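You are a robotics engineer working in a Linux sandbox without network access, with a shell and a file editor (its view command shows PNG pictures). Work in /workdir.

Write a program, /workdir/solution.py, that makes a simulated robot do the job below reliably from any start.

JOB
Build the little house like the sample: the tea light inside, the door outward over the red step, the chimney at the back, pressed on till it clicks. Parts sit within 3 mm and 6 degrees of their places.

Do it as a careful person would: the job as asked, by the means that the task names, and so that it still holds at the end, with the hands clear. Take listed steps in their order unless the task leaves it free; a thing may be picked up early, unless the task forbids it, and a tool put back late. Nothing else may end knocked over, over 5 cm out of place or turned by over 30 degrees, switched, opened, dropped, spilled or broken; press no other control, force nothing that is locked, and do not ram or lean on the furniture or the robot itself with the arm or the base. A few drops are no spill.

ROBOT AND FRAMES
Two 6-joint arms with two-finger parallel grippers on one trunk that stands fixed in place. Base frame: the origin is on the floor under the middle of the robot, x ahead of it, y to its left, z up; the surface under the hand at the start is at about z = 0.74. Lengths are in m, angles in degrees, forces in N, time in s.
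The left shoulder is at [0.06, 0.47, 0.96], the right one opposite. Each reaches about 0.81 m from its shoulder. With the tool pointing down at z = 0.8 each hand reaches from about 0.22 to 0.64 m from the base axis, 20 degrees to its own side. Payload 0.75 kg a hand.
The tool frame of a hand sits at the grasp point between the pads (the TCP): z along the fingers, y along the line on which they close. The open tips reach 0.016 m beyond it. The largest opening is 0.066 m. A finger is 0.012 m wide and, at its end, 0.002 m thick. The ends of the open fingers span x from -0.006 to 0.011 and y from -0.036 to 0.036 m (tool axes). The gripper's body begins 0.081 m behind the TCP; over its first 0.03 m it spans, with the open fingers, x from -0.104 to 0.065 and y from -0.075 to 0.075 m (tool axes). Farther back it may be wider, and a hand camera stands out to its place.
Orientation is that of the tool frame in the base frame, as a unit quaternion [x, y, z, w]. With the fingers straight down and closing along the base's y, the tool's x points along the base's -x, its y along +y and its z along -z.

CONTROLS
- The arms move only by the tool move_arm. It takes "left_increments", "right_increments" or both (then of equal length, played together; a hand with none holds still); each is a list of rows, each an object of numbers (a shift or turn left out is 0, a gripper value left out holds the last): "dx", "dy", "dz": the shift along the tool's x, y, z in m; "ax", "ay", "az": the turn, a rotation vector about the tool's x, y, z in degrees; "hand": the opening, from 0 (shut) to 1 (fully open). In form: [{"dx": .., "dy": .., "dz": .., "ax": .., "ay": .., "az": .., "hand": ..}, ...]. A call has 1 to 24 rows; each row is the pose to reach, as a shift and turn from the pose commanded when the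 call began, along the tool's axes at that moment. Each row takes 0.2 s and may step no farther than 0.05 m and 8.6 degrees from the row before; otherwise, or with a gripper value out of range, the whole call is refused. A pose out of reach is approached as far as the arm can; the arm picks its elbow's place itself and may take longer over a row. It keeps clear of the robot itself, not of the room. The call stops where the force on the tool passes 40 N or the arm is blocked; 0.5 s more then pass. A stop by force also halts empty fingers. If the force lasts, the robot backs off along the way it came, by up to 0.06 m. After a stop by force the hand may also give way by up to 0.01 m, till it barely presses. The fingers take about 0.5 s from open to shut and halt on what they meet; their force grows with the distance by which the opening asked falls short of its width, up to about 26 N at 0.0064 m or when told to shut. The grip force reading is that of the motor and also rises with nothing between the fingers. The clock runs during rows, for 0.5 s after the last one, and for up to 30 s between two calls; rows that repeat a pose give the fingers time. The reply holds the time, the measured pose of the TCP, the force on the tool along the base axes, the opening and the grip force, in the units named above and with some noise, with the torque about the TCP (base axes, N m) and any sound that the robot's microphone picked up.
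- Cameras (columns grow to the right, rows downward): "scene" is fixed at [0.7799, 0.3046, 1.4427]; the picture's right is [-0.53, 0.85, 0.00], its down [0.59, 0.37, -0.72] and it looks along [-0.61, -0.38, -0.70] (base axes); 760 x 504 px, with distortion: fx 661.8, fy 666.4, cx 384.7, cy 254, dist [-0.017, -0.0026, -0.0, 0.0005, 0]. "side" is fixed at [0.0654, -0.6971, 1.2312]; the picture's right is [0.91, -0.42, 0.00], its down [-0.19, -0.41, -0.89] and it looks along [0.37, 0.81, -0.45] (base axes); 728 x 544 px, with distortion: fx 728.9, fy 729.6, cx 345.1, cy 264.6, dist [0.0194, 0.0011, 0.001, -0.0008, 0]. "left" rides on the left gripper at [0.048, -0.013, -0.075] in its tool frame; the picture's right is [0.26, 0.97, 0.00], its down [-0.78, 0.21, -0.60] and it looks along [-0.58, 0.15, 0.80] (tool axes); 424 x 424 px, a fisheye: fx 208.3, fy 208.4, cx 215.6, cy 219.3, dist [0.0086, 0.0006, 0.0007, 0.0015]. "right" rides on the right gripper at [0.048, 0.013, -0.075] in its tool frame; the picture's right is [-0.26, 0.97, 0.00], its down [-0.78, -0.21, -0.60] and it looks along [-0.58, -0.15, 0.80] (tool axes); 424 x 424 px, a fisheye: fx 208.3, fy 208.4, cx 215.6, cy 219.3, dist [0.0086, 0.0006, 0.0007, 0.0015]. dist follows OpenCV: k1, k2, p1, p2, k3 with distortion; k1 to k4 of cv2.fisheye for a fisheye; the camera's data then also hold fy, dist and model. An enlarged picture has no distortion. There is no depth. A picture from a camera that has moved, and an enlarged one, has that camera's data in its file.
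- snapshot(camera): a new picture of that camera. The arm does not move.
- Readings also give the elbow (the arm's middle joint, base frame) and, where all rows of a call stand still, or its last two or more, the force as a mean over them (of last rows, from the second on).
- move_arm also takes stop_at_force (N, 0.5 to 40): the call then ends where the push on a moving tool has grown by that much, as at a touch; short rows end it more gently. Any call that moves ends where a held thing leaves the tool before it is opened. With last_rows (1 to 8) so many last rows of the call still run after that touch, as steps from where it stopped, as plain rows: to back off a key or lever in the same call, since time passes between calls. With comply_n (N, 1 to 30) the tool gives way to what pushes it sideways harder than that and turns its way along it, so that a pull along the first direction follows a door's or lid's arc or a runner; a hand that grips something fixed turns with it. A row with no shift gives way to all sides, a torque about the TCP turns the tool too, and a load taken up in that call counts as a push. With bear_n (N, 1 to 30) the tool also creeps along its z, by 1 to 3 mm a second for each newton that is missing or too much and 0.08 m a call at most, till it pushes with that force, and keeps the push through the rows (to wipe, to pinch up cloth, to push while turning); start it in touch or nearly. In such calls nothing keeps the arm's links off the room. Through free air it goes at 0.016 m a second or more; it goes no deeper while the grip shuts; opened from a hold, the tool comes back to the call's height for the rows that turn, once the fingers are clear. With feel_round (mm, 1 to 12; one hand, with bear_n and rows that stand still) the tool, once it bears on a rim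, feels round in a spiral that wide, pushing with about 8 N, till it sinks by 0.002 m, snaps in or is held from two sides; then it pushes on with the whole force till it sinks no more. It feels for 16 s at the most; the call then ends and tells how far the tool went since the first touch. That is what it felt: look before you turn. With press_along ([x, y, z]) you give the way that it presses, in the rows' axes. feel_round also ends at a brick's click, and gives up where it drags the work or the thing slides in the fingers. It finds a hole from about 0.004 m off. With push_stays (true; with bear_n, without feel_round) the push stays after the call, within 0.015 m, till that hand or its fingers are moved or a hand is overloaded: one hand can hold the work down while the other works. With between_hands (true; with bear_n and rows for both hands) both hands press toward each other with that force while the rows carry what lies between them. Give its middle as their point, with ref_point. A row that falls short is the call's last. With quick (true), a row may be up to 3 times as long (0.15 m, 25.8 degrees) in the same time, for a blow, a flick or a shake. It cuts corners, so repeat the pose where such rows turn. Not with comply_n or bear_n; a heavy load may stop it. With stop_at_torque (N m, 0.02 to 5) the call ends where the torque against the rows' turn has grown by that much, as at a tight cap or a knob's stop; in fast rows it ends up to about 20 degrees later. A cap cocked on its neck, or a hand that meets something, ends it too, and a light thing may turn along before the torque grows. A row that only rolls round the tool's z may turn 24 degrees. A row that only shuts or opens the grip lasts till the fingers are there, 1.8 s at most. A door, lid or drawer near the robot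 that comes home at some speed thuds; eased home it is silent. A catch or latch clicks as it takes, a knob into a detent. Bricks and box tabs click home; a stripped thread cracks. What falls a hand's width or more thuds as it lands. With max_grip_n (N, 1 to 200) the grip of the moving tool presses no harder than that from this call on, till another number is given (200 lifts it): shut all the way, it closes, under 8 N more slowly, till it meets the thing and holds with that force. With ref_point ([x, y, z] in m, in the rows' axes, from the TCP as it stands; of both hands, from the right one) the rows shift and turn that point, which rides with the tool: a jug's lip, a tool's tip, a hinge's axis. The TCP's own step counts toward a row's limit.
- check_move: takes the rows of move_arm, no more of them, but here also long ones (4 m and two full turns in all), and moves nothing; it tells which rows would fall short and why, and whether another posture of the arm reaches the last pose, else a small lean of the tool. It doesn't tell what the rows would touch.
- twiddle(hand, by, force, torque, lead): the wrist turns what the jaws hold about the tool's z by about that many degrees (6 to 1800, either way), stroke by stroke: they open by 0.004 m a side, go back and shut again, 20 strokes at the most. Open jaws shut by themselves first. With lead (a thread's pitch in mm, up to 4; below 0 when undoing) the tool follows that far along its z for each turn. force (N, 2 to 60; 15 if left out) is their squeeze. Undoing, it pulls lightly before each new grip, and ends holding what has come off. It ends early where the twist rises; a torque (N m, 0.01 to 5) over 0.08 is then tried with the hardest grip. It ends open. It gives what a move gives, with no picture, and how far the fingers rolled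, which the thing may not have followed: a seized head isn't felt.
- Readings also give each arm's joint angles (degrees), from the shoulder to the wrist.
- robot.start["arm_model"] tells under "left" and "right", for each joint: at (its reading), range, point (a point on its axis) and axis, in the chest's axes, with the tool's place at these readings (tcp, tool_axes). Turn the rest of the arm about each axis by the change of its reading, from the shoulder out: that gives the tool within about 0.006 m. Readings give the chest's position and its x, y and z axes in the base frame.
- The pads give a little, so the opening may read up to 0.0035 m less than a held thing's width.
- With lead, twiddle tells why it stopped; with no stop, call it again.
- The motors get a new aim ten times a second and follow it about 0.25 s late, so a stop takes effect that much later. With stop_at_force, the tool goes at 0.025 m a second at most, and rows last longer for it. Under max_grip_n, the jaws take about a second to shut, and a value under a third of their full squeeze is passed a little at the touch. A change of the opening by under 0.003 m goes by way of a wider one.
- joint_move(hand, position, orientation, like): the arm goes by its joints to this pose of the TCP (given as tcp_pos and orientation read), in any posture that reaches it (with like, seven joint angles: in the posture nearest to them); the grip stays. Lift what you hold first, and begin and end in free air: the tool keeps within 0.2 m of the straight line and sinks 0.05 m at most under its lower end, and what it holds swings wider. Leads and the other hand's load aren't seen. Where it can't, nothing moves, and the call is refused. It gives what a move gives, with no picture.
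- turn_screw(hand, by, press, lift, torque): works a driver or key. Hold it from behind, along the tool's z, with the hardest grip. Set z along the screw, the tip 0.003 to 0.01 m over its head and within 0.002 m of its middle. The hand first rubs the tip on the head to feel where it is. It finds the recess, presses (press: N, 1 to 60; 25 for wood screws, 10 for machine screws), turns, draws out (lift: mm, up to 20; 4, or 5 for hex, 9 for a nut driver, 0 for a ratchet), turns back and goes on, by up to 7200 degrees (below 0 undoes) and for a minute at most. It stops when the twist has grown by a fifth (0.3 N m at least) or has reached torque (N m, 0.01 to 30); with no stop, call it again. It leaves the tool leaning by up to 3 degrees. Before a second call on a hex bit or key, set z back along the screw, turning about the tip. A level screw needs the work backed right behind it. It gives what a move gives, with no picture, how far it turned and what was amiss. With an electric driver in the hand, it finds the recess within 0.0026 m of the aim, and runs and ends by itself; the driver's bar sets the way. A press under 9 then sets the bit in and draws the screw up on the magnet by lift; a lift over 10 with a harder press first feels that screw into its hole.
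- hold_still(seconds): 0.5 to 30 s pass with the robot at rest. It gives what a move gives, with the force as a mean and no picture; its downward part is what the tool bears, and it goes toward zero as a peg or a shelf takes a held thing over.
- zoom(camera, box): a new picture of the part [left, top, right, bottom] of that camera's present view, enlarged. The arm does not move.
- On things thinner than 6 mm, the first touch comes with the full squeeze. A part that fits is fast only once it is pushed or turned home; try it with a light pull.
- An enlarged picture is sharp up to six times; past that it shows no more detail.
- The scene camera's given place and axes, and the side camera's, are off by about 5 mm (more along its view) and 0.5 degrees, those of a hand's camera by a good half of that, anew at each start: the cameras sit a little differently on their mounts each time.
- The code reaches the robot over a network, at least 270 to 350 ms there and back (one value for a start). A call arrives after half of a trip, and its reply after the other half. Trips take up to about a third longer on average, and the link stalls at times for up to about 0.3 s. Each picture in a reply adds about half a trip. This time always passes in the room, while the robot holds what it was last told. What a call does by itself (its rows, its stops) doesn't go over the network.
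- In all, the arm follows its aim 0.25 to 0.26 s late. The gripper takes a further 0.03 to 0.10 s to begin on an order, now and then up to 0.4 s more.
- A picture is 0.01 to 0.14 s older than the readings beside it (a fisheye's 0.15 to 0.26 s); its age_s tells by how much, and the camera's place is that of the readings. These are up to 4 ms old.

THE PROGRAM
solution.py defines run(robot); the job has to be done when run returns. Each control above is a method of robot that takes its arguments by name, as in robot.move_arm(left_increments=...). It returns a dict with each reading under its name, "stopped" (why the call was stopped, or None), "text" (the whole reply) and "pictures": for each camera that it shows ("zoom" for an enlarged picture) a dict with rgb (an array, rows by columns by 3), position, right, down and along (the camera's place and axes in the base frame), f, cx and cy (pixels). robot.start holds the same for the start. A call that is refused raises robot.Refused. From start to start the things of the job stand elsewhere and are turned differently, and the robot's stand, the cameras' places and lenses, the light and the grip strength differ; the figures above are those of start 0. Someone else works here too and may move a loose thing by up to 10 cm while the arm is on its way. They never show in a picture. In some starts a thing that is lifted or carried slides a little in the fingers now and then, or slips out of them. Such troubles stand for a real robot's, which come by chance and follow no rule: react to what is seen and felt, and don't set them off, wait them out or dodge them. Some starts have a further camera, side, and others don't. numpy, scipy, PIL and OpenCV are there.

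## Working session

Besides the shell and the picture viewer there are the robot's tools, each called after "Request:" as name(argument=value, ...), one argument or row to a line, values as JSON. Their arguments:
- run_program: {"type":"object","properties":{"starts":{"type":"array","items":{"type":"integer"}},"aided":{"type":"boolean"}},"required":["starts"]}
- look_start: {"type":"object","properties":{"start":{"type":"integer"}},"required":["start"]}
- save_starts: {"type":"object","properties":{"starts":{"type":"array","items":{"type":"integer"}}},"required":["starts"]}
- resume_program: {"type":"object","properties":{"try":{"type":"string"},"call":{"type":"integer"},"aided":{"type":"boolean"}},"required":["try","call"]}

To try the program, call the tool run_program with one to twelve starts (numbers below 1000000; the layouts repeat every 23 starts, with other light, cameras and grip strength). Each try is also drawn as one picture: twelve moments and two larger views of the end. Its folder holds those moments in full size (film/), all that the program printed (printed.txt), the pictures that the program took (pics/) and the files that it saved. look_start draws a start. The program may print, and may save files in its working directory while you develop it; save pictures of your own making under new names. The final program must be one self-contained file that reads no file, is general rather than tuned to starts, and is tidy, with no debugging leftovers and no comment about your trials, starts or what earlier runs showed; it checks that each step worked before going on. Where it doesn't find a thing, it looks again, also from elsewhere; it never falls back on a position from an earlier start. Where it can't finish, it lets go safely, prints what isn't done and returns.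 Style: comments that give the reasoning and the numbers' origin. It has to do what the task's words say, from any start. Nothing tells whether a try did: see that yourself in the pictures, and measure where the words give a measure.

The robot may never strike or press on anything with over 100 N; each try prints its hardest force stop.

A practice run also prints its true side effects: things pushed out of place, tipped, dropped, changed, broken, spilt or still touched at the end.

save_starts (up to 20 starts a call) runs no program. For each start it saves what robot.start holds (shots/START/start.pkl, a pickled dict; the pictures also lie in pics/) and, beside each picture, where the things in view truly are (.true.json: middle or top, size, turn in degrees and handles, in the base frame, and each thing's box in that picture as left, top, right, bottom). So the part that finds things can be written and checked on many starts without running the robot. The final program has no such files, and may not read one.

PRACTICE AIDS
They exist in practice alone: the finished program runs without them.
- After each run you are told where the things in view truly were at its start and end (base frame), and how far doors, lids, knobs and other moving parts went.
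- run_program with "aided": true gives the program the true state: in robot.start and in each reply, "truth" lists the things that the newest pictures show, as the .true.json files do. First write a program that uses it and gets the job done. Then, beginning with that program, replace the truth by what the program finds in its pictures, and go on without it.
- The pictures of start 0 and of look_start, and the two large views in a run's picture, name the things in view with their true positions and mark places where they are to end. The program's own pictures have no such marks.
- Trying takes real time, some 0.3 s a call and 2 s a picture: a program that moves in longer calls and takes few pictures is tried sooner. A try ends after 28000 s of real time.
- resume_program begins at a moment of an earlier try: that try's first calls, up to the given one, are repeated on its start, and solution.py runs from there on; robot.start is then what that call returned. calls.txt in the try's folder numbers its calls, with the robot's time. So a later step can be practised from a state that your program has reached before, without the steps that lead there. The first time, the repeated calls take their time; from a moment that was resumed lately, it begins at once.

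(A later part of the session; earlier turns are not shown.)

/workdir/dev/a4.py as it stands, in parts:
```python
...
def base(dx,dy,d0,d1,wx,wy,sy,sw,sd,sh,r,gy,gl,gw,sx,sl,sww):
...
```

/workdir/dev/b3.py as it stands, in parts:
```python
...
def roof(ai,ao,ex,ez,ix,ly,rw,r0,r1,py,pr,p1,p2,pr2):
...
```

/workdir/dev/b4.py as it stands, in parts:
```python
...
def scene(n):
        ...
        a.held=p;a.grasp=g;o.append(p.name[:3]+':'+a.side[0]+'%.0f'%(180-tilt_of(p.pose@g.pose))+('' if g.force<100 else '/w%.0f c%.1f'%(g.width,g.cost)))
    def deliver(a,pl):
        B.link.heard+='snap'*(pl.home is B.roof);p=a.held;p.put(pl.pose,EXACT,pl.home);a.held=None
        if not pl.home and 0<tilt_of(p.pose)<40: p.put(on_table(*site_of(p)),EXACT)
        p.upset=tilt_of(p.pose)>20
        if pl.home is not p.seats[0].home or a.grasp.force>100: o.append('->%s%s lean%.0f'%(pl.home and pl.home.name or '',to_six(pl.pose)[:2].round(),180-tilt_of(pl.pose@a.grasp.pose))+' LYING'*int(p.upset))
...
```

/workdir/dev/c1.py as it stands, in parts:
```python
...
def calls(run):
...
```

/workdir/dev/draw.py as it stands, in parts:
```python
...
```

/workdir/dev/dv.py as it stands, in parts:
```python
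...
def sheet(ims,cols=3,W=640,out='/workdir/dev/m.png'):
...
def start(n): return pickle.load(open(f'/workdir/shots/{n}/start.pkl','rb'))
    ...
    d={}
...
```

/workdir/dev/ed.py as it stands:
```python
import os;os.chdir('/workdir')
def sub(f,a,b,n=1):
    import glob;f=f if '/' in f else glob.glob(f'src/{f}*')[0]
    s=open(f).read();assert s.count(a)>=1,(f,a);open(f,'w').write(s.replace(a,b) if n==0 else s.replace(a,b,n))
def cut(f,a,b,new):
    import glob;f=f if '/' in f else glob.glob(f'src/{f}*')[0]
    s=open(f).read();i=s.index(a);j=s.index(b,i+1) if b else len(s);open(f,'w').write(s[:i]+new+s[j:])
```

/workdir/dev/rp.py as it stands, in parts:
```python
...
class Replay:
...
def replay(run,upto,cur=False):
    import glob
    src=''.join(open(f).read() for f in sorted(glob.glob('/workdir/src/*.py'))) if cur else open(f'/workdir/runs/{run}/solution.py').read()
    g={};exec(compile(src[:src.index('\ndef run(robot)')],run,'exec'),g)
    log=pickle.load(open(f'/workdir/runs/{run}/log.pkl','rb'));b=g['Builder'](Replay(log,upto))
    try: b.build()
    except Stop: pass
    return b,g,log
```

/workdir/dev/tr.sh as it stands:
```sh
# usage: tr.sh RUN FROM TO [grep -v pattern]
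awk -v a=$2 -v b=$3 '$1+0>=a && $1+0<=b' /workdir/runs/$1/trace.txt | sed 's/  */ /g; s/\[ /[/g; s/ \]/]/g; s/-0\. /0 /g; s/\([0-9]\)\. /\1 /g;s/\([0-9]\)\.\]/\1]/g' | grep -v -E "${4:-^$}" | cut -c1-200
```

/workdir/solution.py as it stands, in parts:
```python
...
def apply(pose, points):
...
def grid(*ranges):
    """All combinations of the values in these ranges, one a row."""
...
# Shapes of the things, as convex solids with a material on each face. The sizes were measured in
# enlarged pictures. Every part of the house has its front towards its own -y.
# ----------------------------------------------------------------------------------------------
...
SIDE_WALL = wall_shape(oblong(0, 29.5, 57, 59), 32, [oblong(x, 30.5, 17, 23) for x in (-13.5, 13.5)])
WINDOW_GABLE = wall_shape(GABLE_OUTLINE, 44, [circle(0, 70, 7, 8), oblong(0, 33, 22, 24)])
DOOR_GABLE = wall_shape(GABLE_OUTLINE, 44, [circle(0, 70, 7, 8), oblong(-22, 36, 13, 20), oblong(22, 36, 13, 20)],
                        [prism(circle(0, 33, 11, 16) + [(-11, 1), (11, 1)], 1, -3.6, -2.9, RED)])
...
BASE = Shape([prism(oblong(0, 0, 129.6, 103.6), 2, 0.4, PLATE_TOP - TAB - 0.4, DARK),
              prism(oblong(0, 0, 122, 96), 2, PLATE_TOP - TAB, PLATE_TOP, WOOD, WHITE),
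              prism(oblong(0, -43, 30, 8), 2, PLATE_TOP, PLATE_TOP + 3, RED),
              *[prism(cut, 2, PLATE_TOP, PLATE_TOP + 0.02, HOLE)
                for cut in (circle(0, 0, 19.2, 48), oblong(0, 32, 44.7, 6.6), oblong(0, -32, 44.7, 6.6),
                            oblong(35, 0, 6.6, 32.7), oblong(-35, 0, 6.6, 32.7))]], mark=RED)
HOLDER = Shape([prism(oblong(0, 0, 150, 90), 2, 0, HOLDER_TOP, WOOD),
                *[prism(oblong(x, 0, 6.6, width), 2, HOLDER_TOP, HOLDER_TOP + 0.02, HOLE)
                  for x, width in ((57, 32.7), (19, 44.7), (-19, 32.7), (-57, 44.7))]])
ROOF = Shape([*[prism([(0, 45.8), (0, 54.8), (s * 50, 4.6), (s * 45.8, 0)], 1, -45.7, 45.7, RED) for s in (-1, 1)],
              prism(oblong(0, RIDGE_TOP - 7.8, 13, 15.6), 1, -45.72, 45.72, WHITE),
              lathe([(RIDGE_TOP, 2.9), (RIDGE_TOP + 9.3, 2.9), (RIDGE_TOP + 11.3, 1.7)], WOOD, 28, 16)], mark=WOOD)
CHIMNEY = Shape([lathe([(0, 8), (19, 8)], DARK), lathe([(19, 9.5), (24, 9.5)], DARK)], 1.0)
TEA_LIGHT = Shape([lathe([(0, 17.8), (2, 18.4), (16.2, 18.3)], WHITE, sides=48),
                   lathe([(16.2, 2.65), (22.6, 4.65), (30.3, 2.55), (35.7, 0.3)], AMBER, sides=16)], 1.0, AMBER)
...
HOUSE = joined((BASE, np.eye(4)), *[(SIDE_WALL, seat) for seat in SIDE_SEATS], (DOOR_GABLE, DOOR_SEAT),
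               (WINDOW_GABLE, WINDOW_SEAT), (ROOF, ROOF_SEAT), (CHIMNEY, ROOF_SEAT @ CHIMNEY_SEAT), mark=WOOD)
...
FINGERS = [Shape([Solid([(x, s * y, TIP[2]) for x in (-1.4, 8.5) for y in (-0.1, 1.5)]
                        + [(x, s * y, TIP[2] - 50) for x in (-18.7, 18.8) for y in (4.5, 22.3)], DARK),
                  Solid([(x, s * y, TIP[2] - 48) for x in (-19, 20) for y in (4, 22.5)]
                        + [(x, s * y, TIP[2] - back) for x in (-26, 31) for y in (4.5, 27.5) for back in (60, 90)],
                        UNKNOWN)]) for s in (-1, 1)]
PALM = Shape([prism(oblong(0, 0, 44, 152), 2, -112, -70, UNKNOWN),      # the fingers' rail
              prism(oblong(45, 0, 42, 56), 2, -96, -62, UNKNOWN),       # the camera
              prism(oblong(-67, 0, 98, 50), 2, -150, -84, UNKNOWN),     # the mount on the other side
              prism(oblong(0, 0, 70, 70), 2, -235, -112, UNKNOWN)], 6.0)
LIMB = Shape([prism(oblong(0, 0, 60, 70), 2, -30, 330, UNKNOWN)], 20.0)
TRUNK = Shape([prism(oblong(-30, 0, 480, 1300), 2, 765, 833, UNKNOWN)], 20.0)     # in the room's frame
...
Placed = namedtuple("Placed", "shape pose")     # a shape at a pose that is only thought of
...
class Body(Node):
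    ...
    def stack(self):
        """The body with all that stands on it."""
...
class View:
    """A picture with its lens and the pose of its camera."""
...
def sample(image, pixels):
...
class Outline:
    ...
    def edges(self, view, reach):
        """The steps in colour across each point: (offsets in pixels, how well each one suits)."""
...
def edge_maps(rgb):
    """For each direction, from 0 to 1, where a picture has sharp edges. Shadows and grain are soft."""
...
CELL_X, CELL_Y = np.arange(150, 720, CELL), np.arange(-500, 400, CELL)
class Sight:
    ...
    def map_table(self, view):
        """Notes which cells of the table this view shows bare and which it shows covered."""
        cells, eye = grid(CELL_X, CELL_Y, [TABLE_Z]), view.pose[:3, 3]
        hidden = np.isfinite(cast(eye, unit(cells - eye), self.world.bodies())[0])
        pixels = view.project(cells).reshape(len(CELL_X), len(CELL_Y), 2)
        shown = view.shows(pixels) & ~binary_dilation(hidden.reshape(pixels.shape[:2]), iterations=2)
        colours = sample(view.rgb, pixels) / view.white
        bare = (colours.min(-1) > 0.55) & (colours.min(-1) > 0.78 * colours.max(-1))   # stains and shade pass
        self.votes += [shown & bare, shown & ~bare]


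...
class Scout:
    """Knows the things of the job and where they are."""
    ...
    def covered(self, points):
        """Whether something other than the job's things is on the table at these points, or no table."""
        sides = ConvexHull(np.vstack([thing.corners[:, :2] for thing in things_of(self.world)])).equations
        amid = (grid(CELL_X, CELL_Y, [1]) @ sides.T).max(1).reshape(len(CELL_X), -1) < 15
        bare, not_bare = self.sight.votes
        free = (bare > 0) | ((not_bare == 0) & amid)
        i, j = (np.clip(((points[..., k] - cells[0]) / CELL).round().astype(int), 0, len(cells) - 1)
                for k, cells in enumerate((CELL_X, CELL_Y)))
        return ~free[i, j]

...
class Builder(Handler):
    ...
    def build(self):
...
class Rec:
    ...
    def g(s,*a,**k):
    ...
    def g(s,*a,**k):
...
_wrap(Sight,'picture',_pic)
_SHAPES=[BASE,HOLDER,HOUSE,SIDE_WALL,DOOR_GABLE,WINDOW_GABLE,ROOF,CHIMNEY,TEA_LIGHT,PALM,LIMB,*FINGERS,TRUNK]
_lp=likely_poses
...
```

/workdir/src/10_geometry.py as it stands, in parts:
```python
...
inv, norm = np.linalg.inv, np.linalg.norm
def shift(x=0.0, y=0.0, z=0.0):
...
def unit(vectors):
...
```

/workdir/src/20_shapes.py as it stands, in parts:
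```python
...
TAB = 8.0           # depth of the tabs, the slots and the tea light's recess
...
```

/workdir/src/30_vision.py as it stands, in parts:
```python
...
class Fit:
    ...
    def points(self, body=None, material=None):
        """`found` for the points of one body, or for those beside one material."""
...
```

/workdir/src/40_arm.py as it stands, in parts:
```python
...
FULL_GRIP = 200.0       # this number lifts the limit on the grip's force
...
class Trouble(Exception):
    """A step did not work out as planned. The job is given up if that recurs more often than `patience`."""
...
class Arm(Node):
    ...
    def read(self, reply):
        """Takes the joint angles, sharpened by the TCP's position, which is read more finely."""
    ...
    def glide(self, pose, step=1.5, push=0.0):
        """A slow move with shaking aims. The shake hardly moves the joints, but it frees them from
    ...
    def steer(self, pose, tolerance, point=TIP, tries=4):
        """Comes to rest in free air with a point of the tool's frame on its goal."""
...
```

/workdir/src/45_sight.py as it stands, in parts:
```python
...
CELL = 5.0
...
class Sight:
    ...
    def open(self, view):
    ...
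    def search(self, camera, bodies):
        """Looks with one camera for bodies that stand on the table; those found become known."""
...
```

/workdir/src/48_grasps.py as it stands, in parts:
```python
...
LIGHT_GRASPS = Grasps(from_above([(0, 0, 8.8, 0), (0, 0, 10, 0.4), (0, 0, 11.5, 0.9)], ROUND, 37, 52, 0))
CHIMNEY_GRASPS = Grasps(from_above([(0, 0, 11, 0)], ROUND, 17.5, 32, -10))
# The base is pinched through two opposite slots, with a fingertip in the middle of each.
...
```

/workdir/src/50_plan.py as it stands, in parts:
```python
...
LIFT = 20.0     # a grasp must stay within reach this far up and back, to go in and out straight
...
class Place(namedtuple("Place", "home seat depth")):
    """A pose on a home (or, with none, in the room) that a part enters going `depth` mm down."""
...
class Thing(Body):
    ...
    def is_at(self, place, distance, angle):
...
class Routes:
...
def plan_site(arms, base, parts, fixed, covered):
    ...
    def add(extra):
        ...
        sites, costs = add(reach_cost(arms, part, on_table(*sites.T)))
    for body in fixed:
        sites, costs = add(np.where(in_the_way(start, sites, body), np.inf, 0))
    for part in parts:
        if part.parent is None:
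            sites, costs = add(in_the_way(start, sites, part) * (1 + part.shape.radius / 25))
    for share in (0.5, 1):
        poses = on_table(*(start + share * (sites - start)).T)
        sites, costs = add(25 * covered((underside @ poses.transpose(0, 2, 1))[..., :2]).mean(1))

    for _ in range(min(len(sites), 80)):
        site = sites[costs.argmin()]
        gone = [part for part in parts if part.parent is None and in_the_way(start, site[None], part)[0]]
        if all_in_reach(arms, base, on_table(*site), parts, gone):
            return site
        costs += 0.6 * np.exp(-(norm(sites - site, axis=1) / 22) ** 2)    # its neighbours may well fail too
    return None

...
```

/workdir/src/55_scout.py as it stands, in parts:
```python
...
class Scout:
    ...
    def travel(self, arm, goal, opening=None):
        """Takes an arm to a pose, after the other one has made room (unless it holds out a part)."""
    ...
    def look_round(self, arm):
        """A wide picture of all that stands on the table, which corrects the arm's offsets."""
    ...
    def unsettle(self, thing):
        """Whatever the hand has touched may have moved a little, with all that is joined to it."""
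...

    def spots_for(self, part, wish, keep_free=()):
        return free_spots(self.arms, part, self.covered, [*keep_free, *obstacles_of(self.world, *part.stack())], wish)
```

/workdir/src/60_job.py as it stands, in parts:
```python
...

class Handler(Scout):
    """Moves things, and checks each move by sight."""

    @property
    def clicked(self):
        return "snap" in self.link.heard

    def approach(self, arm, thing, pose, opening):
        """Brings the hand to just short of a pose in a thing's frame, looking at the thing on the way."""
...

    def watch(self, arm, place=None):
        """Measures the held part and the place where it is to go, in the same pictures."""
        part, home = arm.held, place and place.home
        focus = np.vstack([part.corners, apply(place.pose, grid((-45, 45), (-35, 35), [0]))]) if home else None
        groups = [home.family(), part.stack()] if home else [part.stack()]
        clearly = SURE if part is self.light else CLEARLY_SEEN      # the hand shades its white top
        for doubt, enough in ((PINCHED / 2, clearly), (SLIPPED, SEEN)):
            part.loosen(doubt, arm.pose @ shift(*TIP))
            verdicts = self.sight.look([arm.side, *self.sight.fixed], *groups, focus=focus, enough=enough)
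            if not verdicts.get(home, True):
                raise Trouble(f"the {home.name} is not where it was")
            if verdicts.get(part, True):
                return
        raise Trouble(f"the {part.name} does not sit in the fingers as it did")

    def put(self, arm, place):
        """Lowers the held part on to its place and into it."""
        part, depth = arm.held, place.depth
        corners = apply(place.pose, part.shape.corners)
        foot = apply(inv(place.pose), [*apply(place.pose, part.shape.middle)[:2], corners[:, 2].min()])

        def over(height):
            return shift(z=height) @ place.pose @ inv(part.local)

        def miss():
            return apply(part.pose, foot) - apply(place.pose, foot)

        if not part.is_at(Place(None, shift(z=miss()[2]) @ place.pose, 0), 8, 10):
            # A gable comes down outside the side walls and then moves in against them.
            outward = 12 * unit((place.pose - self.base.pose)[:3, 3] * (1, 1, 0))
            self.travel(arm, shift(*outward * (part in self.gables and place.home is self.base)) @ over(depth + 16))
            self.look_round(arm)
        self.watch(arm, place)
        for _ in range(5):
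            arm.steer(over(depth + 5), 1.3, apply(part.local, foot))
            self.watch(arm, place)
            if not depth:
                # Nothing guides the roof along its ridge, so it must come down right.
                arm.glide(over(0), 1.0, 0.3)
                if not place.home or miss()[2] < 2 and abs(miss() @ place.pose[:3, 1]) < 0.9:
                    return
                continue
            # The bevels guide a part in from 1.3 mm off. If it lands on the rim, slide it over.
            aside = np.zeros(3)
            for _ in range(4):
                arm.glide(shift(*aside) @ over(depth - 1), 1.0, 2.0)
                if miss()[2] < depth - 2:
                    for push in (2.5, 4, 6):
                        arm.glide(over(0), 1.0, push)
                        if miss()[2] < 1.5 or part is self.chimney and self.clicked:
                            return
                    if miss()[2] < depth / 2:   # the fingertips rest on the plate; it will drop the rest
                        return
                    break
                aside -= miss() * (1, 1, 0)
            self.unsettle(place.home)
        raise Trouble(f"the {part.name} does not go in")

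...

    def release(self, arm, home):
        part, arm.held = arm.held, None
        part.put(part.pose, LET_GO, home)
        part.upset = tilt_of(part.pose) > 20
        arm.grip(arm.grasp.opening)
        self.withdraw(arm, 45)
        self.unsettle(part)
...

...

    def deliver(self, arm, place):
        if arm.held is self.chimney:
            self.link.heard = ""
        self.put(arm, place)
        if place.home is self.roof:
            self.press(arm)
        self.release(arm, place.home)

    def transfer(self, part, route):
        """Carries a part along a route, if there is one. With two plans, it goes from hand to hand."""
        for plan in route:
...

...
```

```bash
cd /workdir; sh dev/tr.sh 022_start14 352 376 | cut -c1-150; cd runs/022_start14;  python3 ../../dev/mont.py 3 520 $PWD/o358.jpg $PWD/o359.jpg $PWD/o360.jpg $PWD/o365.jpg $PWD/o366.jpg $PWD/o367.jpg
```

```text
 352 703 glide [-0.7 -1.1 -1.4] push 0 w 17.1 z 19.0
 353 703 see right chimney 0.99/61 [0 0 0.4 0.1 -0.3 0.1] 
 354 703 see scene chimney 0.84/24 [-0.2 0 0 0 0 -0] 
 355 703 see side chimney 1.00/45 [-0.1 -0.2 0 0 0 0.1] 
 355 703 DELIVER right P(roof [398 -7 882])
 355 703 PUT right P(roof [398 -7 882])
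 357 709 see right* sample+ 0.98/389 [0.5 0.3 -0.3 -0.1 0 0.2] 
 358 709 see right base+ 0.96/342 [0.1 -0.5 0.5 -0.1 0 -0.1] | chimney 1.00/46 [0.1 0 -0.5 0.3 -0.1 0] 
 359 709 see scene base+ 0.96/224 [0 0.1 0.1 0 0 0.1] | chimney 1.00/57 [0 0 -0.2 -0.3 0 -0.2] 
 360 709 see side base+ 0.69/216 [0.2 0.6 0.1 0 0 -0] | chimney 0.95/63 [0.1 -0.1 -0.2 0.2 -0.1 0.2] 
 362 717 glide [1.5 0.6 -1.8] push 0 w 17.1 z 157.5
 363 720 glide [-1 -1.5 -5.1] push 0 w 17.1 z 157.5
 364 724 glide [0.2 0 2.3] push 0 w 17.1 z 157.5
 365 724 see right base+ 0.61/330 [-0.2 0.1 -0.2 0 0 -0.1] | chimney 1.00/48 [-0.1 0.2 0.2 -0.1 0 0] 
 366 724 see scene base+ 0.92/230 [0.6 1.7 1.2 0.1 0 -0.1] | chimney 0.22/50 [0.1 0.4 -0.9 -1.1 0 -0.1] MISS chimney
 367 724 see side base+ 0.67/216 [0.1 3.8 0.1 0.1 0 -0.1] | chimney 0.05/62 [0 0 0 -0.1 0 -0] MISS chimney
 368 732 glide [-1.3 -1.3 1.2] push 2 w 16.9 z 151.6
 369 736 glide [-1.9 -0.4 -2.3] push 2 w 16.9 z 151.6
 371 744 glide [-0.2 -1.3 -4.1] push 2.5 w 16.4 z 141.6
 371 744 PRESS right
 372 748 glide [-3.5 -1.1 -6.2] push 5 w 15.6 z 141.6
 373 752 glide [-4.8 -2.9 -12.2] push 8 w 15.4 z 141.6
 374 757 glide [-7.3 -5.5 -17.9] push 12 w 15.2 z 141.6
 375 761 glide [-11 -5.4 -21.2] push 16 w 15.0 z 141.6
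 375 761 RELEASE right roof
```

View /workdir/dev/m.png

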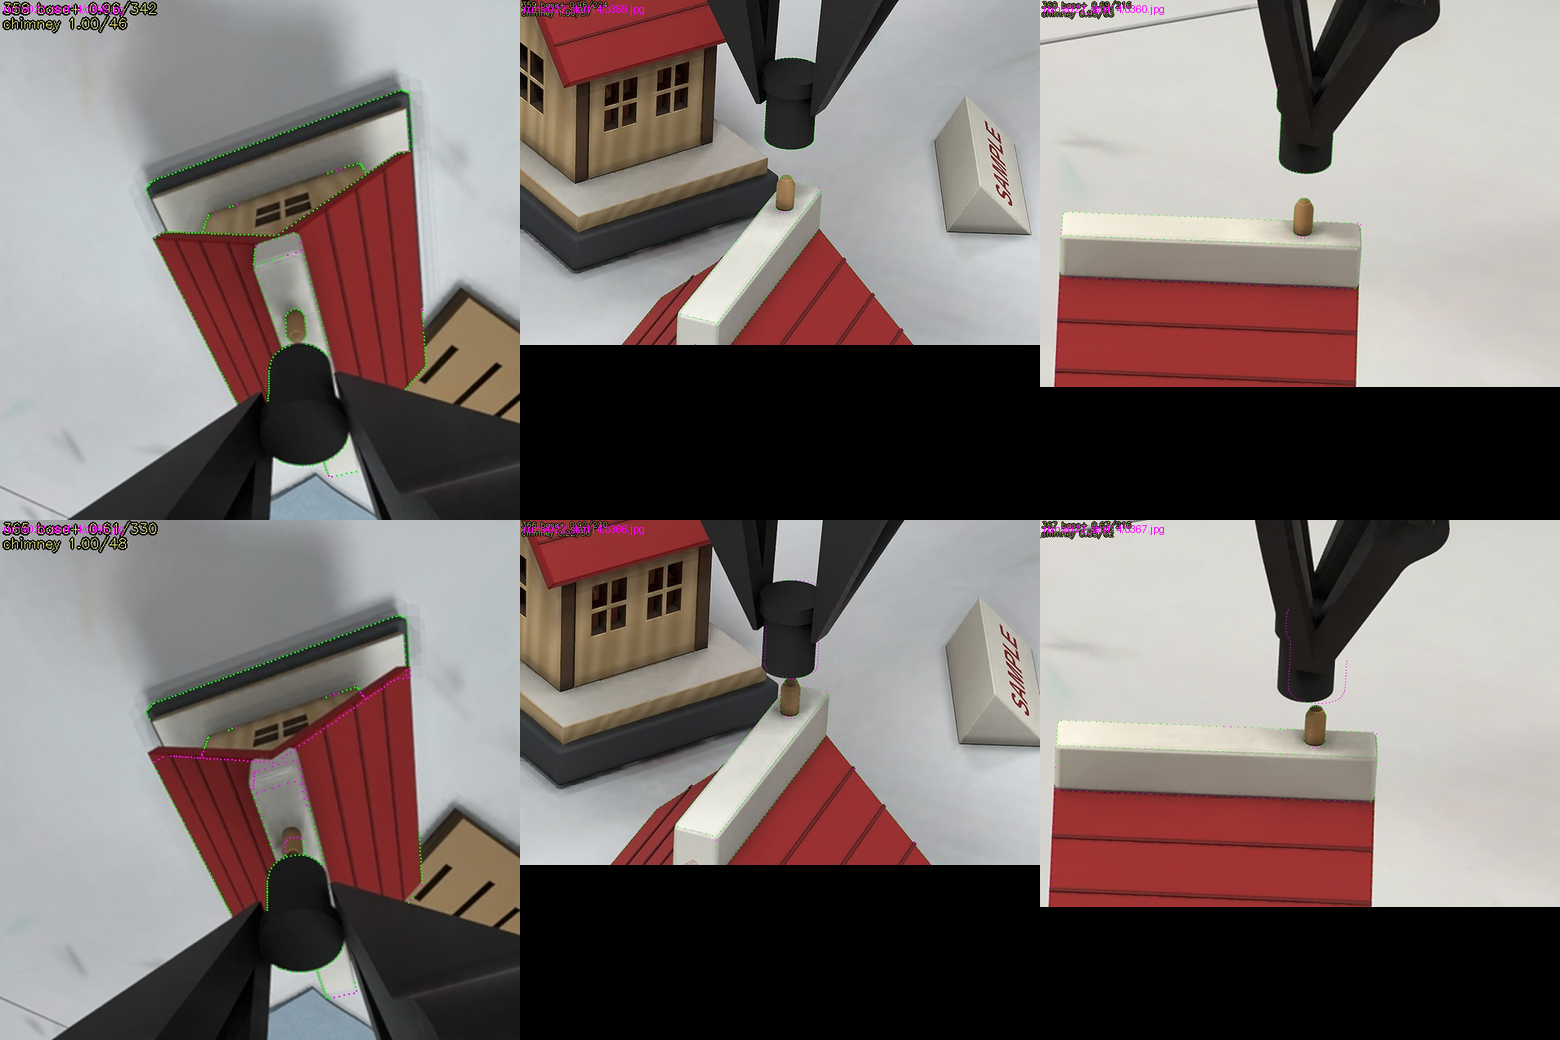

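```bash
cd /workdir; cat > dev/gs.py <<'E'
# usage: gs.py PREFIX : scatter of free glides per run
import sys,re,glob,numpy as np
for r in sorted(glob.glob(f'/workdir/runs/{sys.argv[1]}*')):
    d={'left':[],'right':[]};side=None
    for x in open(r+'/trace.txt'):
        m=re.search(r'(TAKE|PUT) (left|right)',x)
        if m: side=m.group(2)
        if 'RELEASE' in x or 'RECOVER' in x: side=None
        m=re.search(r'glide \[(.*)\] push 0 ',x)
        if m and side: d[side].append(np.array(m.group(1).split(),float))
    print(r.split('start')[1],*[f'{s} n{len(v)} rms {np.sqrt((np.array(v)**2).mean(0)).round(1)} zmin {np.array(v)[:,2].min()}' for s,v in d.items() if v])
E
python3 dev/gs.py 022; ls dev/x*.py; head -c 1500 dev/x4.py; head -c 1800 dev/c8.py
```

```text
13 left n46 rms [1.  0.9 1.6] zmin -5.3 right n50 rms [1.4 1.5 2.4] zmin -6.5
14 left n47 rms [2.  1.4 1.4] zmin -3.9 right n18 rms [1.  0.9 1.7] zmin -5.1
46 left n42 rms [1.3 1.1 2.1] zmin -6.5 right n38 rms [2.6 2.3 1.9] zmin -4.5
48 left n42 rms [1.2 0.8 1.8] zmin -3.7 right n42 rms [1.5 1.3 1.4] zmin -3.6
61 left n30 rms [1.1 1.1 2.2] zmin -6.8 right n45 rms [1.9 1.6 1.9] zmin -4.3
62 left n23 rms [0.9 0.9 1.5] zmin -3.0 right n37 rms [0.8 1.  2. ] zmin -5.3
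63 left n16 rms [0.8 0.7 1.4] zmin -3.7 right n44 rms [2.1 1.9 1.3] zmin -4.2
64 right n65 rms [1.1 1.1 2.2] zmin -7.7
65 left n24 rms [0.7 0.9 1.2] zmin -3.1 right n31 rms [1.9 1.6 1.8] zmin -4.6
66 left n19 rms [1.  1.3 2. ] zmin -5.0 right n65 rms [1.  0.9 1.7] zmin -5.3
67 right n70 rms [1.  0.9 1.4] zmin -3.5
68 left n10 rms [0.6 0.7 1.1] zmin -1.8 right n49 rms [1.3 1.5 1.7] zmin -4.2
dev/x1.py
dev/x2.py
dev/x3.py
dev/x4.py
def run(robot):
    import pickle
    W=World();a=Arm(robot,W,'right');rng=np.random.default_rng(1);out=[]
    pats={'a':(1,1,.45,9),'b':(1.5,1,.45,12),'c':(2,1,.5,12),'d':(2,1,.5,20),'e':(2.8,1,.6,20),'f':(2,2,.2,16)}
    for pi,pose in enumerate([shift(430,-150,900)@turn('z',35)@turn('y',-25)@DOWN,shift(400,-20,900)@turn('z',-10)@turn('y',-20)@DOWN]):
        a.move(pose,20);g=a.inverse(pose)
        for rep in range(6):
            for n,(big,wr,end,rows) in pats.items():
                a.move(shift(*rng.normal(size=2)*2,8*(-1)**rep)@pose,5)
                goals=a.line(a.forward(a.goal),pose,4.)[-3:]
                top=np.array([big]*3+[wr]*3);sizes=[top]*len(goals)+[*np.linspace(top,np.full(6,end),rows),top*0]
                a.goal,a.lead=g,np.zeros(6)
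                a.send([q+SHAKE*(-1)**i*s for i,(q,s) in enumerate(zip(goals+[g]*30,sizes))])
                out.append((pi,n,rep,a.joints.readings-g,apply(turn('z',-g[0]),apply(a.pose,(0,0,60))-apply(pose,(0,0,60)))))
    pickle.dump(out,open('out.pkl','wb'))
__name__='x';exec(open('/workdir/dev/c1.py').read())
for run in sys.argv[1:]:
    free={int(l.split()[0]) for l in open(f'/workdir/runs/{run}/trace.txt') if 'glide' in l and 'push 0 ' in l}
    C=list(calls(run))
    for side in('left','right'):
        E=np.array([x['q']-x['Q'][-1] for x in C if x['i'] in free and x['side']==side]);d=np.diff(E,axis=0)
        print(run,side,len(E),'sd',E.std(0),'robust succ',np.median(np.abs(d),0)*1.05)
    if run=='019_start10':
        for x in C:
            if 370<=x['i']<=390 or 406<=x['i']<=412: print(x['i'],len(x['Q']),x['q']-x['Q'][-1],x['q'].round())
```

```bash
cd /workdir; cat dev/c1.py | head -30; cat > /tmp/t.py <<'E'
__name__='x';exec(open('/workdir/dev/c1.py').read())
np.set_printoptions(precision=2,suppress=True)
for run,a,b in (('022_start14',343,366),('022_start64',100,150)):
    free={int(l.split()[0]):l.split('glide')[1].split('push')[0] for l in open(f'/workdir/runs/{run}/trace.txt') if 'glide' in l and 'push 0 ' in l}
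    for x in calls(run):
        if a<=x['i']<=b and x['i'] in free: print(x['i'],len(x['Q']),x['q']-x['Q'][-1],x['q'].round(),free[x['i']])
E
python3 /tmp/t.py
```

```text
exec(open('/workdir/dev/dv.py').read())
def calls(run):
    log=pickle.load(open(f'/workdir/runs/{run}/log.pkl','rb'));W=World();out=[]
    for side in('left','right'):
        class R: start=log[0][2]
        a=Arm(R,W,side);aim=a.aim
        for i,(n,k,o) in enumerate(log):
            if n=='move_arm' and side+'_increments' in k:
                P=[aim@from_six(np.array([r[x] for x in('dx','dy','dz','ax','ay','az')])*(1e3,1e3,1e3,1,1,1)) for r in k[side+'_increments']]
                Q=a.joints.inverse(np.array(P));Q=np.array([q+a.sag(q) for q in Q]);q0=a.joints.readings;a.read(o);aim=P[-1]
                if o['stopped']: aim=a.joints.forward(a.joints.readings-a.sag(a.joints.readings))
                out.append(dict(i=i,side=side,Q=Q,q0=q0,q=a.joints.readings,a=a,t=o['time_s']))
    return out
if __name__=='__main__':
  D=[];C=[]
  for run in sys.argv[1:]:
    c=calls(run);grp=[]
    def flush():
        if len(grp)>=3:
            e=np.array([g['q']-g['Q'][-1] for g in grp]);d=(e-e.mean(0))*np.sqrt(len(e)/(len(e)-1));D.extend(d)
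            g=grp[0];J=g['a'].joints.jacobian(g['q']);T=turn('z',-g['a'].joints.sign*g['q'][0])@g['a'].joints.forward(g['q']);T[:3,3]=0;C.extend(d@(carry(T)@J).T)
            print(run[-7:],g['i'],g['side'][0],g['q'].round(),len(e),'mean',e.mean(0))
    for x in c:
        gl=len(x['Q'])>=11 and np.abs(x['Q'][-2]-x['Q'][-3])[1]>.8
        if gl and np.abs(x['Q'][-1]-x['q0']).max()<1.2 and len(x['Q'])<=13 and (not grp or np.abs(x['q']-grp[0]['q']).max()<3): grp.append(x)
        else: flush();grp=[]
  D=np.array(D);C=np.array(C);print(len(D),'joint sd',D.std(0).round(3)*100,'cart sd (radial,tang,z)',C.std(0));print(np.corrcoef(D.T));print(np.corrcoef(C.T))
347 13 [ 0.06  0.22 -0.04 -0.44  0.03  0.29] [ 50.  37.  90.  14.  45. -48.]  [-0.4  0.3  0.2] 
349 14 [ 0.06  0.05  0.14 -0.29 -0.12  0.13] [ 50.  37.  90.  15.  44. -49.]  [-0.5  0.2  0.8] 
350 21 [-0.06  0.02  0.13  0.06 -0.16 -0.06] [ 51.  39.  90.  15.  43. -49.]  [0.1 0.5 0.9] 
352 20 [-0.06  0.23  0.22 -0.11 -0.06  0.14] [ 51.  37.  90.  15.  46. -48.]  [-0.7 -1.1 -1.4] 
362 13 [-0.04  0.45 -0.11 -0.1  -0.23 -0.1 ] [ 52.  41.  53.   8.  75. -14.]  [ 1.5  0.6 -1.8] 
363 13 [ 0.04  0.38  0.77 -0.21 -0.58  0.03] [ 52.  41.  54.   8.  75. -14.]  [-1.  -1.5 -5.1] 
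364 13 [ 0.    0.26 -0.05 -0.13  0.04  0.05] [ 52.  41.  53.   8.  75. -14.]  [0.2 0.  2.3] 
109 13 [0.11 0.24 0.05 0.31 0.28 0.07] [ 59.  38.  78. -16.  59.  71.]  [-0.8 -0.2  0.4] 
111 14 [0.2  0.01 0.52 0.02 0.06 0.3 ] [ 59.  38.  79. -17.  57.  72.]  [-1.1 -1.2  0.1] 
112 13 [0.14 0.22 0.05 0.22 0.15 0.03] [ 59.  39.  78. -16.  58.  71.]  [0.5 1.  0.4] 
113 20 [ 0.11  0.09  0.37  0.25 -0.22 -0.03] [ 59.  40.  78. -17.  56.  71.]  [ 0.1  0.5 -0. ] 
115 21 [ 0.19  0.33  0.5   0.06 -0.17  0.25] [ 59.  38.  78. -16.  58.  71.]  [-0.8 -0.8 -2.8] 
125 13 [ 0.11  0.25  0.46 -0.05 -0.05  0.17] [36. 26. 99. -4. 40. 13.]  [-0.7 -0.4 -2.1] 
134 21 [ 0.15  0.11  0.22 -0.06  0.4   0.15] [ 36.  24. 100.  -4.  42.  13.]  [-0.3  0.1  0.9] 
146 13 [ 0.06  0.34 -0.31  0.44  0.34  0.04] [ 67.  50.  57. -26.  66.  80.]  [1.  1.2 1.7] 
147 13 [ 0.25  0.35  0.45  0.24 -0.11  0.1 ] [ 67.  50.  58. -26.  66.  81.]  [-1.7 -0.4 -3.1] 
148 13 [ 0.09  0.33  0.08  0.28 -0.09 -0.09] [ 67.  50.  58. -26.  66.  80.]  [0.9 0.5 0.1] 
150 14 [ 0.22  0.15  0.42  0.26 -0.12  0.09] [ 66.  51.  58. -26.  65.  81.]  [-0.9  0.   0.1] 
```

```bash
cd /workdir; cat > /tmp/t.py <<'E'
exec(open('/workdir/dev/rp.py').read())
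for r in sys.argv[1:]:
    run='022_start'+r;c=[int(x.split()[0]) for x in open(f'/workdir/runs/{run}/trace.txt') if '=> tea light' in x][0]
    src=open(f'/workdir/runs/{run}/solution.py').read();g={};exec(src[:src.index('\ndef run(robot)')],g);D=[]
    S=[g[k] for k in 'BASE,HOLDER,HOUSE,SIDE_WALL,DOOR_GABLE,WINDOW_GABLE,ROOF,CHIMNEY,TEA_LIGHT,PALM,LIMB'.split(',')]+[*g['FINGERS'],g['TRUNK']]
    mt=g['Sight'].map_table
    def f(s,v): D.append((list(log[s.link.robot.i][2]['pictures'].values())[0],v.pose,[(S.index(o.shape),o.pose) for o in s.world.bodies()]));mt(s,v)
    g['Sight'].map_table=f
    log=pickle.load(open(f'/workdir/runs/{run}/log.pkl','rb'));b=g['Builder'](Replay(log,c))
    try: b.build()
    except (Stop,AssertionError) as e: print(r,repr(e),len(D))
    pickle.dump((D,[t['centre'] for _,_,o in log for t in o.get('truth',[]) if 'card' in t['name']][0]),open(f'/workdir/dev/map{r}.pkl','wb'))
E
export OMP_NUM_THREADS=1 OPENBLAS_NUM_THREADS=1; python3 /tmp/t.py 48 66 14 & python3 /tmp/t.py 61 46 64; wait
cat > dev/m1.py <<'E'
exec(open('/workdir/dev/dv.py').read())
S=[BASE,HOLDER,HOUSE,SIDE_WALL,DOOR_GABLE,WINDOW_GABLE,ROOF,CHIMNEY,TEA_LIGHT,PALM,LIMB,*FINGERS,TRUNK];ims=[]
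class R: start=start(0)
for r in '48 66 14 61 46 64'.split():
    D,card=pickle.load(open(f'/workdir/dev/map{r}.pkl','rb'));b=Scout(R);t0=time.time()
    for pic,pose,bodies in D:
        v=View(pic);v.pose=pose;b.world.bodies=lambda:[Placed(S[i],p) for i,p in bodies];b.sight.map_table(v)
    class T:
        def __init__(s,i,p): s.corners=apply(p,S[i].corners)
    things_of=lambda w:[T(i,p) for i,p in bodies if i<9]
    bare,nb=b.sight.votes[:2];print(r,round(time.time()-t0,1),end='; ')
    im=np.stack([nb*40,bare*40,255*~b.covered(grid(CELL_X,CELL_Y)).reshape(bare.shape)],-1).clip(0,255).astype('u1')
    im=cv2.resize(im,None,fx=4,fy=4,interpolation=0);P=lambda x,y:(int((y+500)*.8+2),int((x-150)*.8+2))
    cv2.rectangle(im,P(card[0]*1000-16,card[1]*1000-35),P(card[0]*1000+16,card[1]*1000+35),(255,255,255))
    cv2.putText(im,r,(5,25),0,.9,(255,255,255),2);ims.append(im)
sheet(ims,3,520)
E
python3 - <<'E'
exec(open('dev/ed.py').read())
sub('45','''        self.votes += [''','''        # A white thing shows only by its sharp edges.
        bare &= ~binary_dilation(shown & (sample(cv2.dilate(edge_maps(view.rgb).max(0), None), pixels) > 0.9), iterations=2)
        self.votes += [''')
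sub('55','free = (bare > 0) | ((not_bare == 0) & amid)','free = (2 * bare > not_bare) | ((not_bare == 0) & amid)')
E
python3 dev/m1.py
```

```text
61 Stop() 9
46 Stop() 8
64 Stop() 8
48 Stop() 9
66 Stop() 9
14 Stop() 9
48 3.7; 66 3.9; 14 3.8; 61 4.2; 46 4.8; 64 3.9; 
```

View /workdir/dev/m.png

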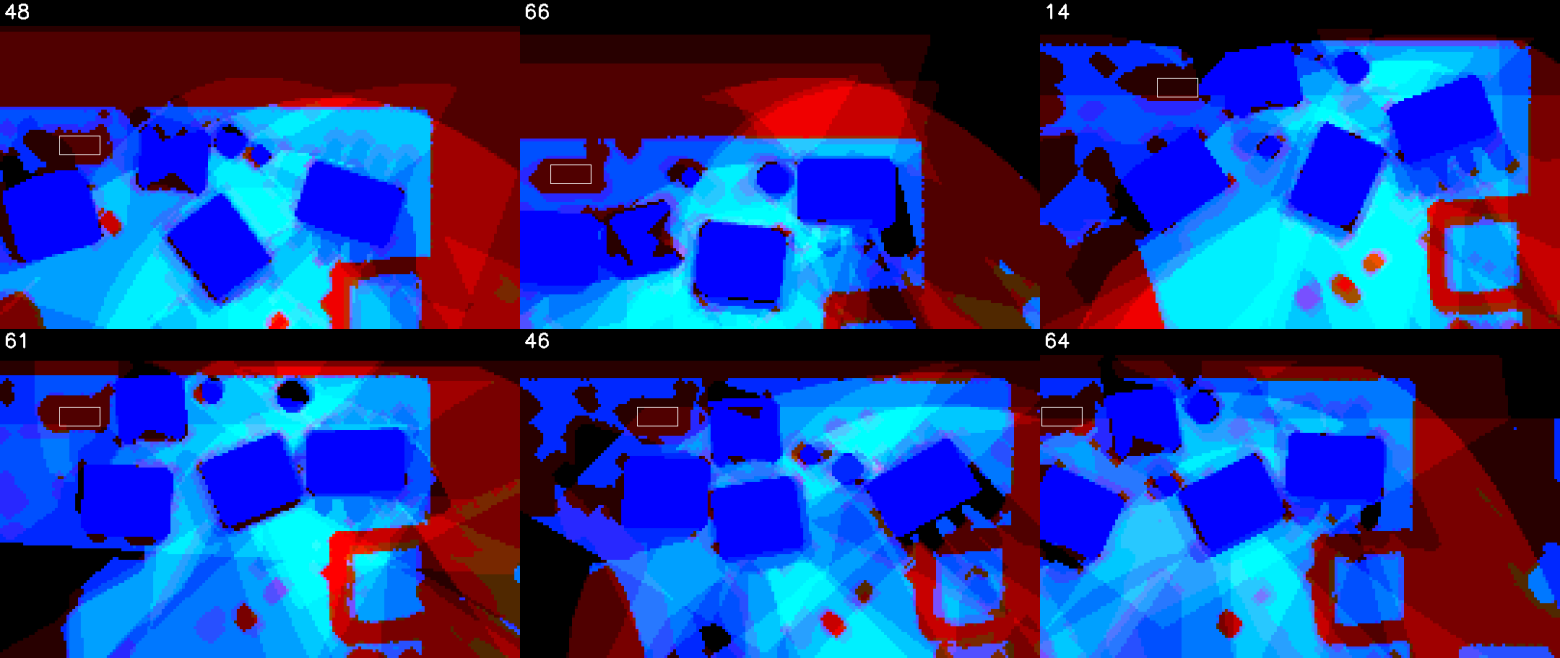

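```bash
cd /workdir; python3 - <<'E'
exec(open('dev/ed.py').read())
sub('45','''        bare &= ~binary_dilation(shown & (sample(cv2.dilate(edge_maps(view.rgb).max(0), None), pixels) > 0.9), iterations=2)
''','''        sharp = sample(cv2.dilate(edge_maps(view.rgb).max(0), None), pixels) > 0.9
        bare &= ~binary_dilation(shown & sharp, iterations=2)
''')
cut('55','        free = (2 * bare','    def spots_for','''        taken = np.uint8((2 * bare <= not_bare) & ((not_bare > 0) | ~amid))
        # Specks of under 20 by 45 mm are stains and shadows.
        taken = np.maximum(*[cv2.morphologyEx(taken, cv2.MORPH_OPEN, np.ones(size)) for size in ((5, 9), (9, 5))])
        i, j = (np.clip(((points[..., k] - cells[0]) / CELL).round().astype(int), 0, len(cells) - 1)
                for k, cells in enumerate((CELL_X, CELL_Y)))
        return taken[i, j] > 0

''')
sub('55','under 20 by 45','under 25 by 45')
sub('50','''        sites, costs = add(25 * covered((underside @ poses.transpose(0, 2, 1))[..., :2]).mean(1))
''','''        off = covered((underside @ poses.transpose(0, 2, 1))[..., :2]).mean(1)
        sites, costs = add(np.where(off < 0.2, 25 * off, np.inf))   # at most its rim may be off the bare table
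''')
cut('60','    def put(self','    def release(','''    def put(self, arm, place):
        """Lowers the held part on to its place and into it."""
        part, descent = arm.held, Descent(arm, place)
        if not descent.is_lined_up(8, 10):
            # A gable comes down outside the side walls and then moves in against them.
            outward = 12 * unit((place.pose - self.base.pose)[:3, 3] * (1, 1, 0))
            outward *= part in self.gables and place.home is self.base
            self.travel(arm, shift(*outward) @ descent.over(place.depth + LIFT))
            self.look_round(arm)
        self.watch(arm, place)
        for _ in range(5):
            if not descent.is_lined_up(np.inf, 15):
                raise Trouble(f"the {part.name} has turned in the fingers")
            arm.steer(descent.over(place.depth + HOVER), 1.3, apply(part.local, descent.foot))
            self.watch(arm, place, touched=True)
            if descent.is_lined_up(6, 8) and (self.insert if place.depth else self.lay)(arm, descent):
                return
        raise Trouble(f"the {part.name} does not go in")

    @staticmethod
    def lay(arm, descent):
        """Nothing guides the roof along its ridge, so it must come down right. Tells whether it did."""
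        arm.glide(descent.over(0), 1.0, 0.3)
        return not descent.place.home or descent.miss[2] < 2 and abs(descent.miss @ descent.place.pose[:3, 1]) < 0.9

    def insert(self, arm, descent):
        """The bevels guide a part in from 1.3 mm off; if it lands on the rim, it is slid over.
        Tells whether it went in."""
        aside, depth = np.zeros(3), descent.place.depth
        for _ in range(4):
            arm.glide(shift(*aside) @ descent.over(depth - 1), 1.0, 2.0)
            # The chimney can also sink by tipping over beside its peg, which only a picture tells.
            if descent.miss[2] > depth - 2 or arm.held is self.chimney:
                self.watch(arm, descent.place, touched=True)
                if not descent.is_lined_up(4, 6):
                    return False
            if descent.miss[2] < depth - 2:
                return self.press(arm, descent) if arm.held is self.chimney else self.push_home(arm, descent)
            aside -= descent.miss * (1, 1, 0)
        return False

    @staticmethod
    def push_home(arm, descent):
        for push in (2.5, 4, 6):
            arm.glide(descent.over(0), 1.0, push)
            if descent.miss[2] < 1.5:
                break
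        return descent.miss[2] < TAB / 2    # if the fingertips rest on the plate, the part drops the rest

    def press(self, arm, descent):
        """Presses the chimney on till it clicks, as long as it stands straight on its peg."""
        for push in (2.5, 4, 6, 9, 13):
            if not self.clicked:
                arm.glide(descent.over(0), 1.0, push)
            if self.clicked:
                return True
            self.watch(arm, descent.place, touched=True)
            if not descent.is_lined_up(2.5, 8):
                break
        return False

''')
sub('60','''class Handler(Scout):''','''HOVER = 7.0     # the hand may come to rest this far below its goal, so a part waits this high


class Descent:
    """A held part on its way down to a place. What counts is the middle of its foot."""

    def __init__(self, arm, place):
        self.part, self.place = arm.held, place
        middle, corners = (apply(place.pose, points) for points in (self.part.shape.middle, self.part.shape.corners))
        self.foot = apply(inv(place.pose), [*middle[:2], corners[:, 2].min()])

    def over(self, height):
        """The hand's pose that holds the part so high over the place."""
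        return shift(z=height) @ self.place.pose @ inv(self.part.local)

    @property
    def miss(self):
        return apply(self.part.pose, self.foot) - apply(self.place.pose, self.foot)

    def is_lined_up(self, distance, angle):
        return self.part.is_at(Place(None, shift(z=self.miss[2]) @ self.place.pose, 0), distance, angle)


class Handler(Scout):''')
sub('60','''    def watch(self, arm, place=None):''','''    def watch(self, arm, place=None, touched=False):''')
sub('60','''        focus = np.vstack([part.corners, apply(place''','''        if home and touched:
            self.unsettle(home)
        focus = np.vstack([part.corners, apply(place''')
cut('60','    def deliver(','    def transfer(','''    def deliver(self, arm, place):
        if arm.held is self.chimney:
            self.link.heard, self.roof.done = "", False     # the hand may drag the roof, so that is judged anew
        self.put(arm, place)
        self.release(arm, place.home)

''')
sub('48','ROUND, 17.5, 32, -10))','ROUND, 17, 32, -10, FULL_GRIP))')
E
grep -n "299\|card\|edge" dev/b4.py | head; cat dev/b4.py | cut -c1-260 | head -40
```

```text
10:    card=[t for t in L if t['name']=='sample card'][0];c=np.array(card['centre'])*1000
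exec(open('/workdir/dev/dv.py').read())
def scene(n):
    class R: start=start(n)
    B=Builder(R);L=layout(n)
    m={'house base':B.base,'battery tea light':B.light,'house roof':B.roof,'chimney':B.chimney,'finished house':B.sample}
    H=[t for t in L if t['name']=='parts holder' and t['centre'][1]>-.3][0];B.holder.put(true_pose(H),EXACT);B.holder.regain()
    B.door.shape=B.door.own_shape=DOOR_GABLE
    for t in L:
        if t['name'] in m: m[t['name']].put(true_pose(t),EXACT);m[t['name']].regain()
    card=[t for t in L if t['name']=='sample card'][0];c=np.array(card['centre'])*1000
    X,Y=np.meshgrid(CELL_X,CELL_Y,indexing='ij');bad=(X<c[0]-100)|((abs(X-c[0])<20)&(abs(Y-c[1])<42))
    B.sight.votes=np.array([~bad,bad]).astype(int)
    B.o=o=[]
    def pick(a,p,g):
        for x in B.arms: x.held=None
        a.held=p;a.grasp=g;o.append(p.name[:3]+':'+a.side[0]+'%.0f'%(180-tilt_of(p.pose@g.pose))+('' if g.force<100 else '/w%.0f c%.1f'%(g.width,g.cost)))
    def deliver(a,pl):
        B.link.heard+='snap'*(pl.home is B.roof);p=a.held;p.put(pl.pose,EXACT,pl.home);a.held=None
        if not pl.home and 0<tilt_of(p.pose)<40: p.put(on_table(*site_of(p)),EXACT)
        p.upset=tilt_of(p.pose)>20
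        if pl.home is not p.seats[0].home or a.grasp.force>100: o.append('->%s%s lean%.0f'%(pl.home and pl.home.name or '',to_six(pl.pose)[:2].round(),180-tilt_of(pl.pose@a.grasp.pose))+' LYING'*int(p.upset))
    def slide(site):
        a,g,way=plan_slide(B.arms,B.base,site,obstacles_of(B.world,*B.base.stack()));s0=site_of(B.base);B.base.put(way[-1],EXACT);o.append('slide:%s%s%s%s'%(a.side[0],lean(g),(site-s0).round().astype(int),'' if norm(way[-1]-on_table(*site))<.01 else 'PART'))
    def drag(p,a,t,m): p.put(shift(*m)@p.pose,EXACT);o.append('DRAG%s'%m[:2].round())
    B.drag=drag;B.slide_base=slide;B.pick=pick;B.deliver=deliver
    B.review=B.measure_house=B.park=B.watch=B.recover=lambda *a:0
    B.travel=lambda *a:o.append('HANDOVER')
    return B
lean=lambda g:'%.0f'%(180-tilt_of(g.pose))
if __name__=='__main__':
  for n in map(int,sys.argv[1:]):
    B=scene(n);t0=time.time();B.build()
    print(n,'%.0fs'%(time.time()-t0),*B.o[:16],[p.name for p in B.unfinished()] or '',flush=True)
```

```bash
cd /workdir; sed -i 's/bad=(X<c\[0\]-100)|((abs(X-c\[0\])<20)&(abs(Y-c\[1\])<42))/bad=(X<c[0]-65)|((abs(X-c[0])<30)\&(abs(Y-c[1])<55))|(Y>c[1]+600)|((X>c[0]+205)\&(Y>c[1]+440))/' dev/b4.py; export OMP_NUM_THREADS=1 OPENBLAS_NUM_THREADS=1; (python3 dev/b4.py $(seq 0 11) > /tmp/a & python3 dev/b4.py $(seq 12 22) > /tmp/b; wait); cat /tmp/a /tmp/b | sed 's/\/w17 c[0-9.]*//g; s/->roof[^l]*lean[0-9]*//; s/  */ /g' | cut -c1-260
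```

```text
0 3s tea:r15 slide:r10[-30 100 -10] sid:l15 sid:l25 doo:l25 win:l10 roo:r20 chi:r35 
1 11s tea:r0 sid:r25 sid:l35 doo:l50/w6 c1.2 HANDOVER doo:r30 win:l50/w6 c1.2 HANDOVER win:r30 roo:r0 chi:r5 
2 13s tea:r15 sid:r30/w57 c1.0 ->base[ 601. -100.] lean30 sid:l50/w6 c1.2 HANDOVER sid:r20/w6 c1.2 ->base[ 545. -142.] lean20 DRAG[-50. -87.] doo:r25 win:l50/w6 c1.2 HANDOVER win:r30 roo:r30/w13 c1.5 HANDOVER roo:l50/w13 c1.5 ->base[ 573. -121.] lean50 
3 3s tea:l15 slide:r15[-50 40 -20] sid:l15 sid:l15 doo:l25 win:l10 roo:r15 chi:l5 
4 3s tea:r0 slide:r0[-50 150 0] sid:r15 sid:r15 doo:r10 win:l25 roo:r0 chi:r15 
5 2s tea:r5 slide:r10[-80 40 -10] sid:l15 sid:l15 doo:l20 win:l10 roo:r10 chi:l20 
6 1s tea:r0 sid:r15 sid:r15 doo:r10 win:r35 roo:r0 chi:r0 
7 2s tea:r15 slide:r20[-70 0 -10] sid:l25 sid:l15 doo:l10 win:l25 roo:r10 chi:r10 
8 1s tea:r10 sid:l15 sid:l20 doo:l15 win:l35 roo:r20 chi:r10 
9 1s tea:r15 slide:r20[-160 70 0] sid:l25 sid:l25 doo:l5 win:l25 roo:r10 chi:r5 
10 1s tea:r15 slide:r15[-150 60 -40] sid:r35 sid:l25 doo:l25 win:l15 roo:r5 chi:r15 
11 2s tea:r15 slide:r0[-80 80 20] sid:r15 sid:l25 doo:l30 win:l20 roo:r0 chi:l25 
12 2s tea:r0 slide:r5[-60 0 10] sid:l25 sid:l15 doo:l15 win:l10 roo:r5 chi:r5 
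13 2s tea:r15 slide:r15[-70 20 -30] sid:l30 sid:l15 doo:l15 win:l25 roo:r10 chi:l35 
14 2s tea:l5 slide:l10[-60 -10 0] sid:l15 sid:l25 doo:l10 win:l10 roo:r10 chi:r10 
15 2s tea:r0 slide:r0[-30 10 0] sid:r25 sid:l25 doo:l15 win:l20 roo:r0 chi:r0 
16 1s tea:r5 sid:r25 sid:l15 doo:l10 win:l25 roo:r15 chi:r20 
17 2s tea:r10 chi:r0 ->[ 370. -140.] lean0 slide:r10[-160 100 -70] sid:r30 sid:l25 doo:l20 win:l15 roo:r5 chi:r10 
18 1s tea:r0 sid:r15 sid:r25 doo:r10 win:r35 roo:r5 chi:r5 
19 3s tea:r5 slide:r5[-100 80 -10] sid:l15 sid:l15 doo:l10 win:l10 roo:r10 chi:l10 
20 2s tea:r15 sid:r25 sid:l25 ->holder[473. 5.] lean25 sid:r35 doo:l50/w6 c1.2 HANDOVER doo:r35 win:l40/w6 c1.2 HANDOVER win:r50/w6 c1.2 ->base[ 623. -123.] lean50 roo:r25 chi:r25 
21 1s tea:r0 sid:r15 sid:r25 doo:r15 win:r30 roo:r5 chi:r5 
22 2s tea:r0 slide:r0[-70 10 -10] sid:r15 sid:l25 doo:r25 win:l25 roo:r5 chi:r0 
```

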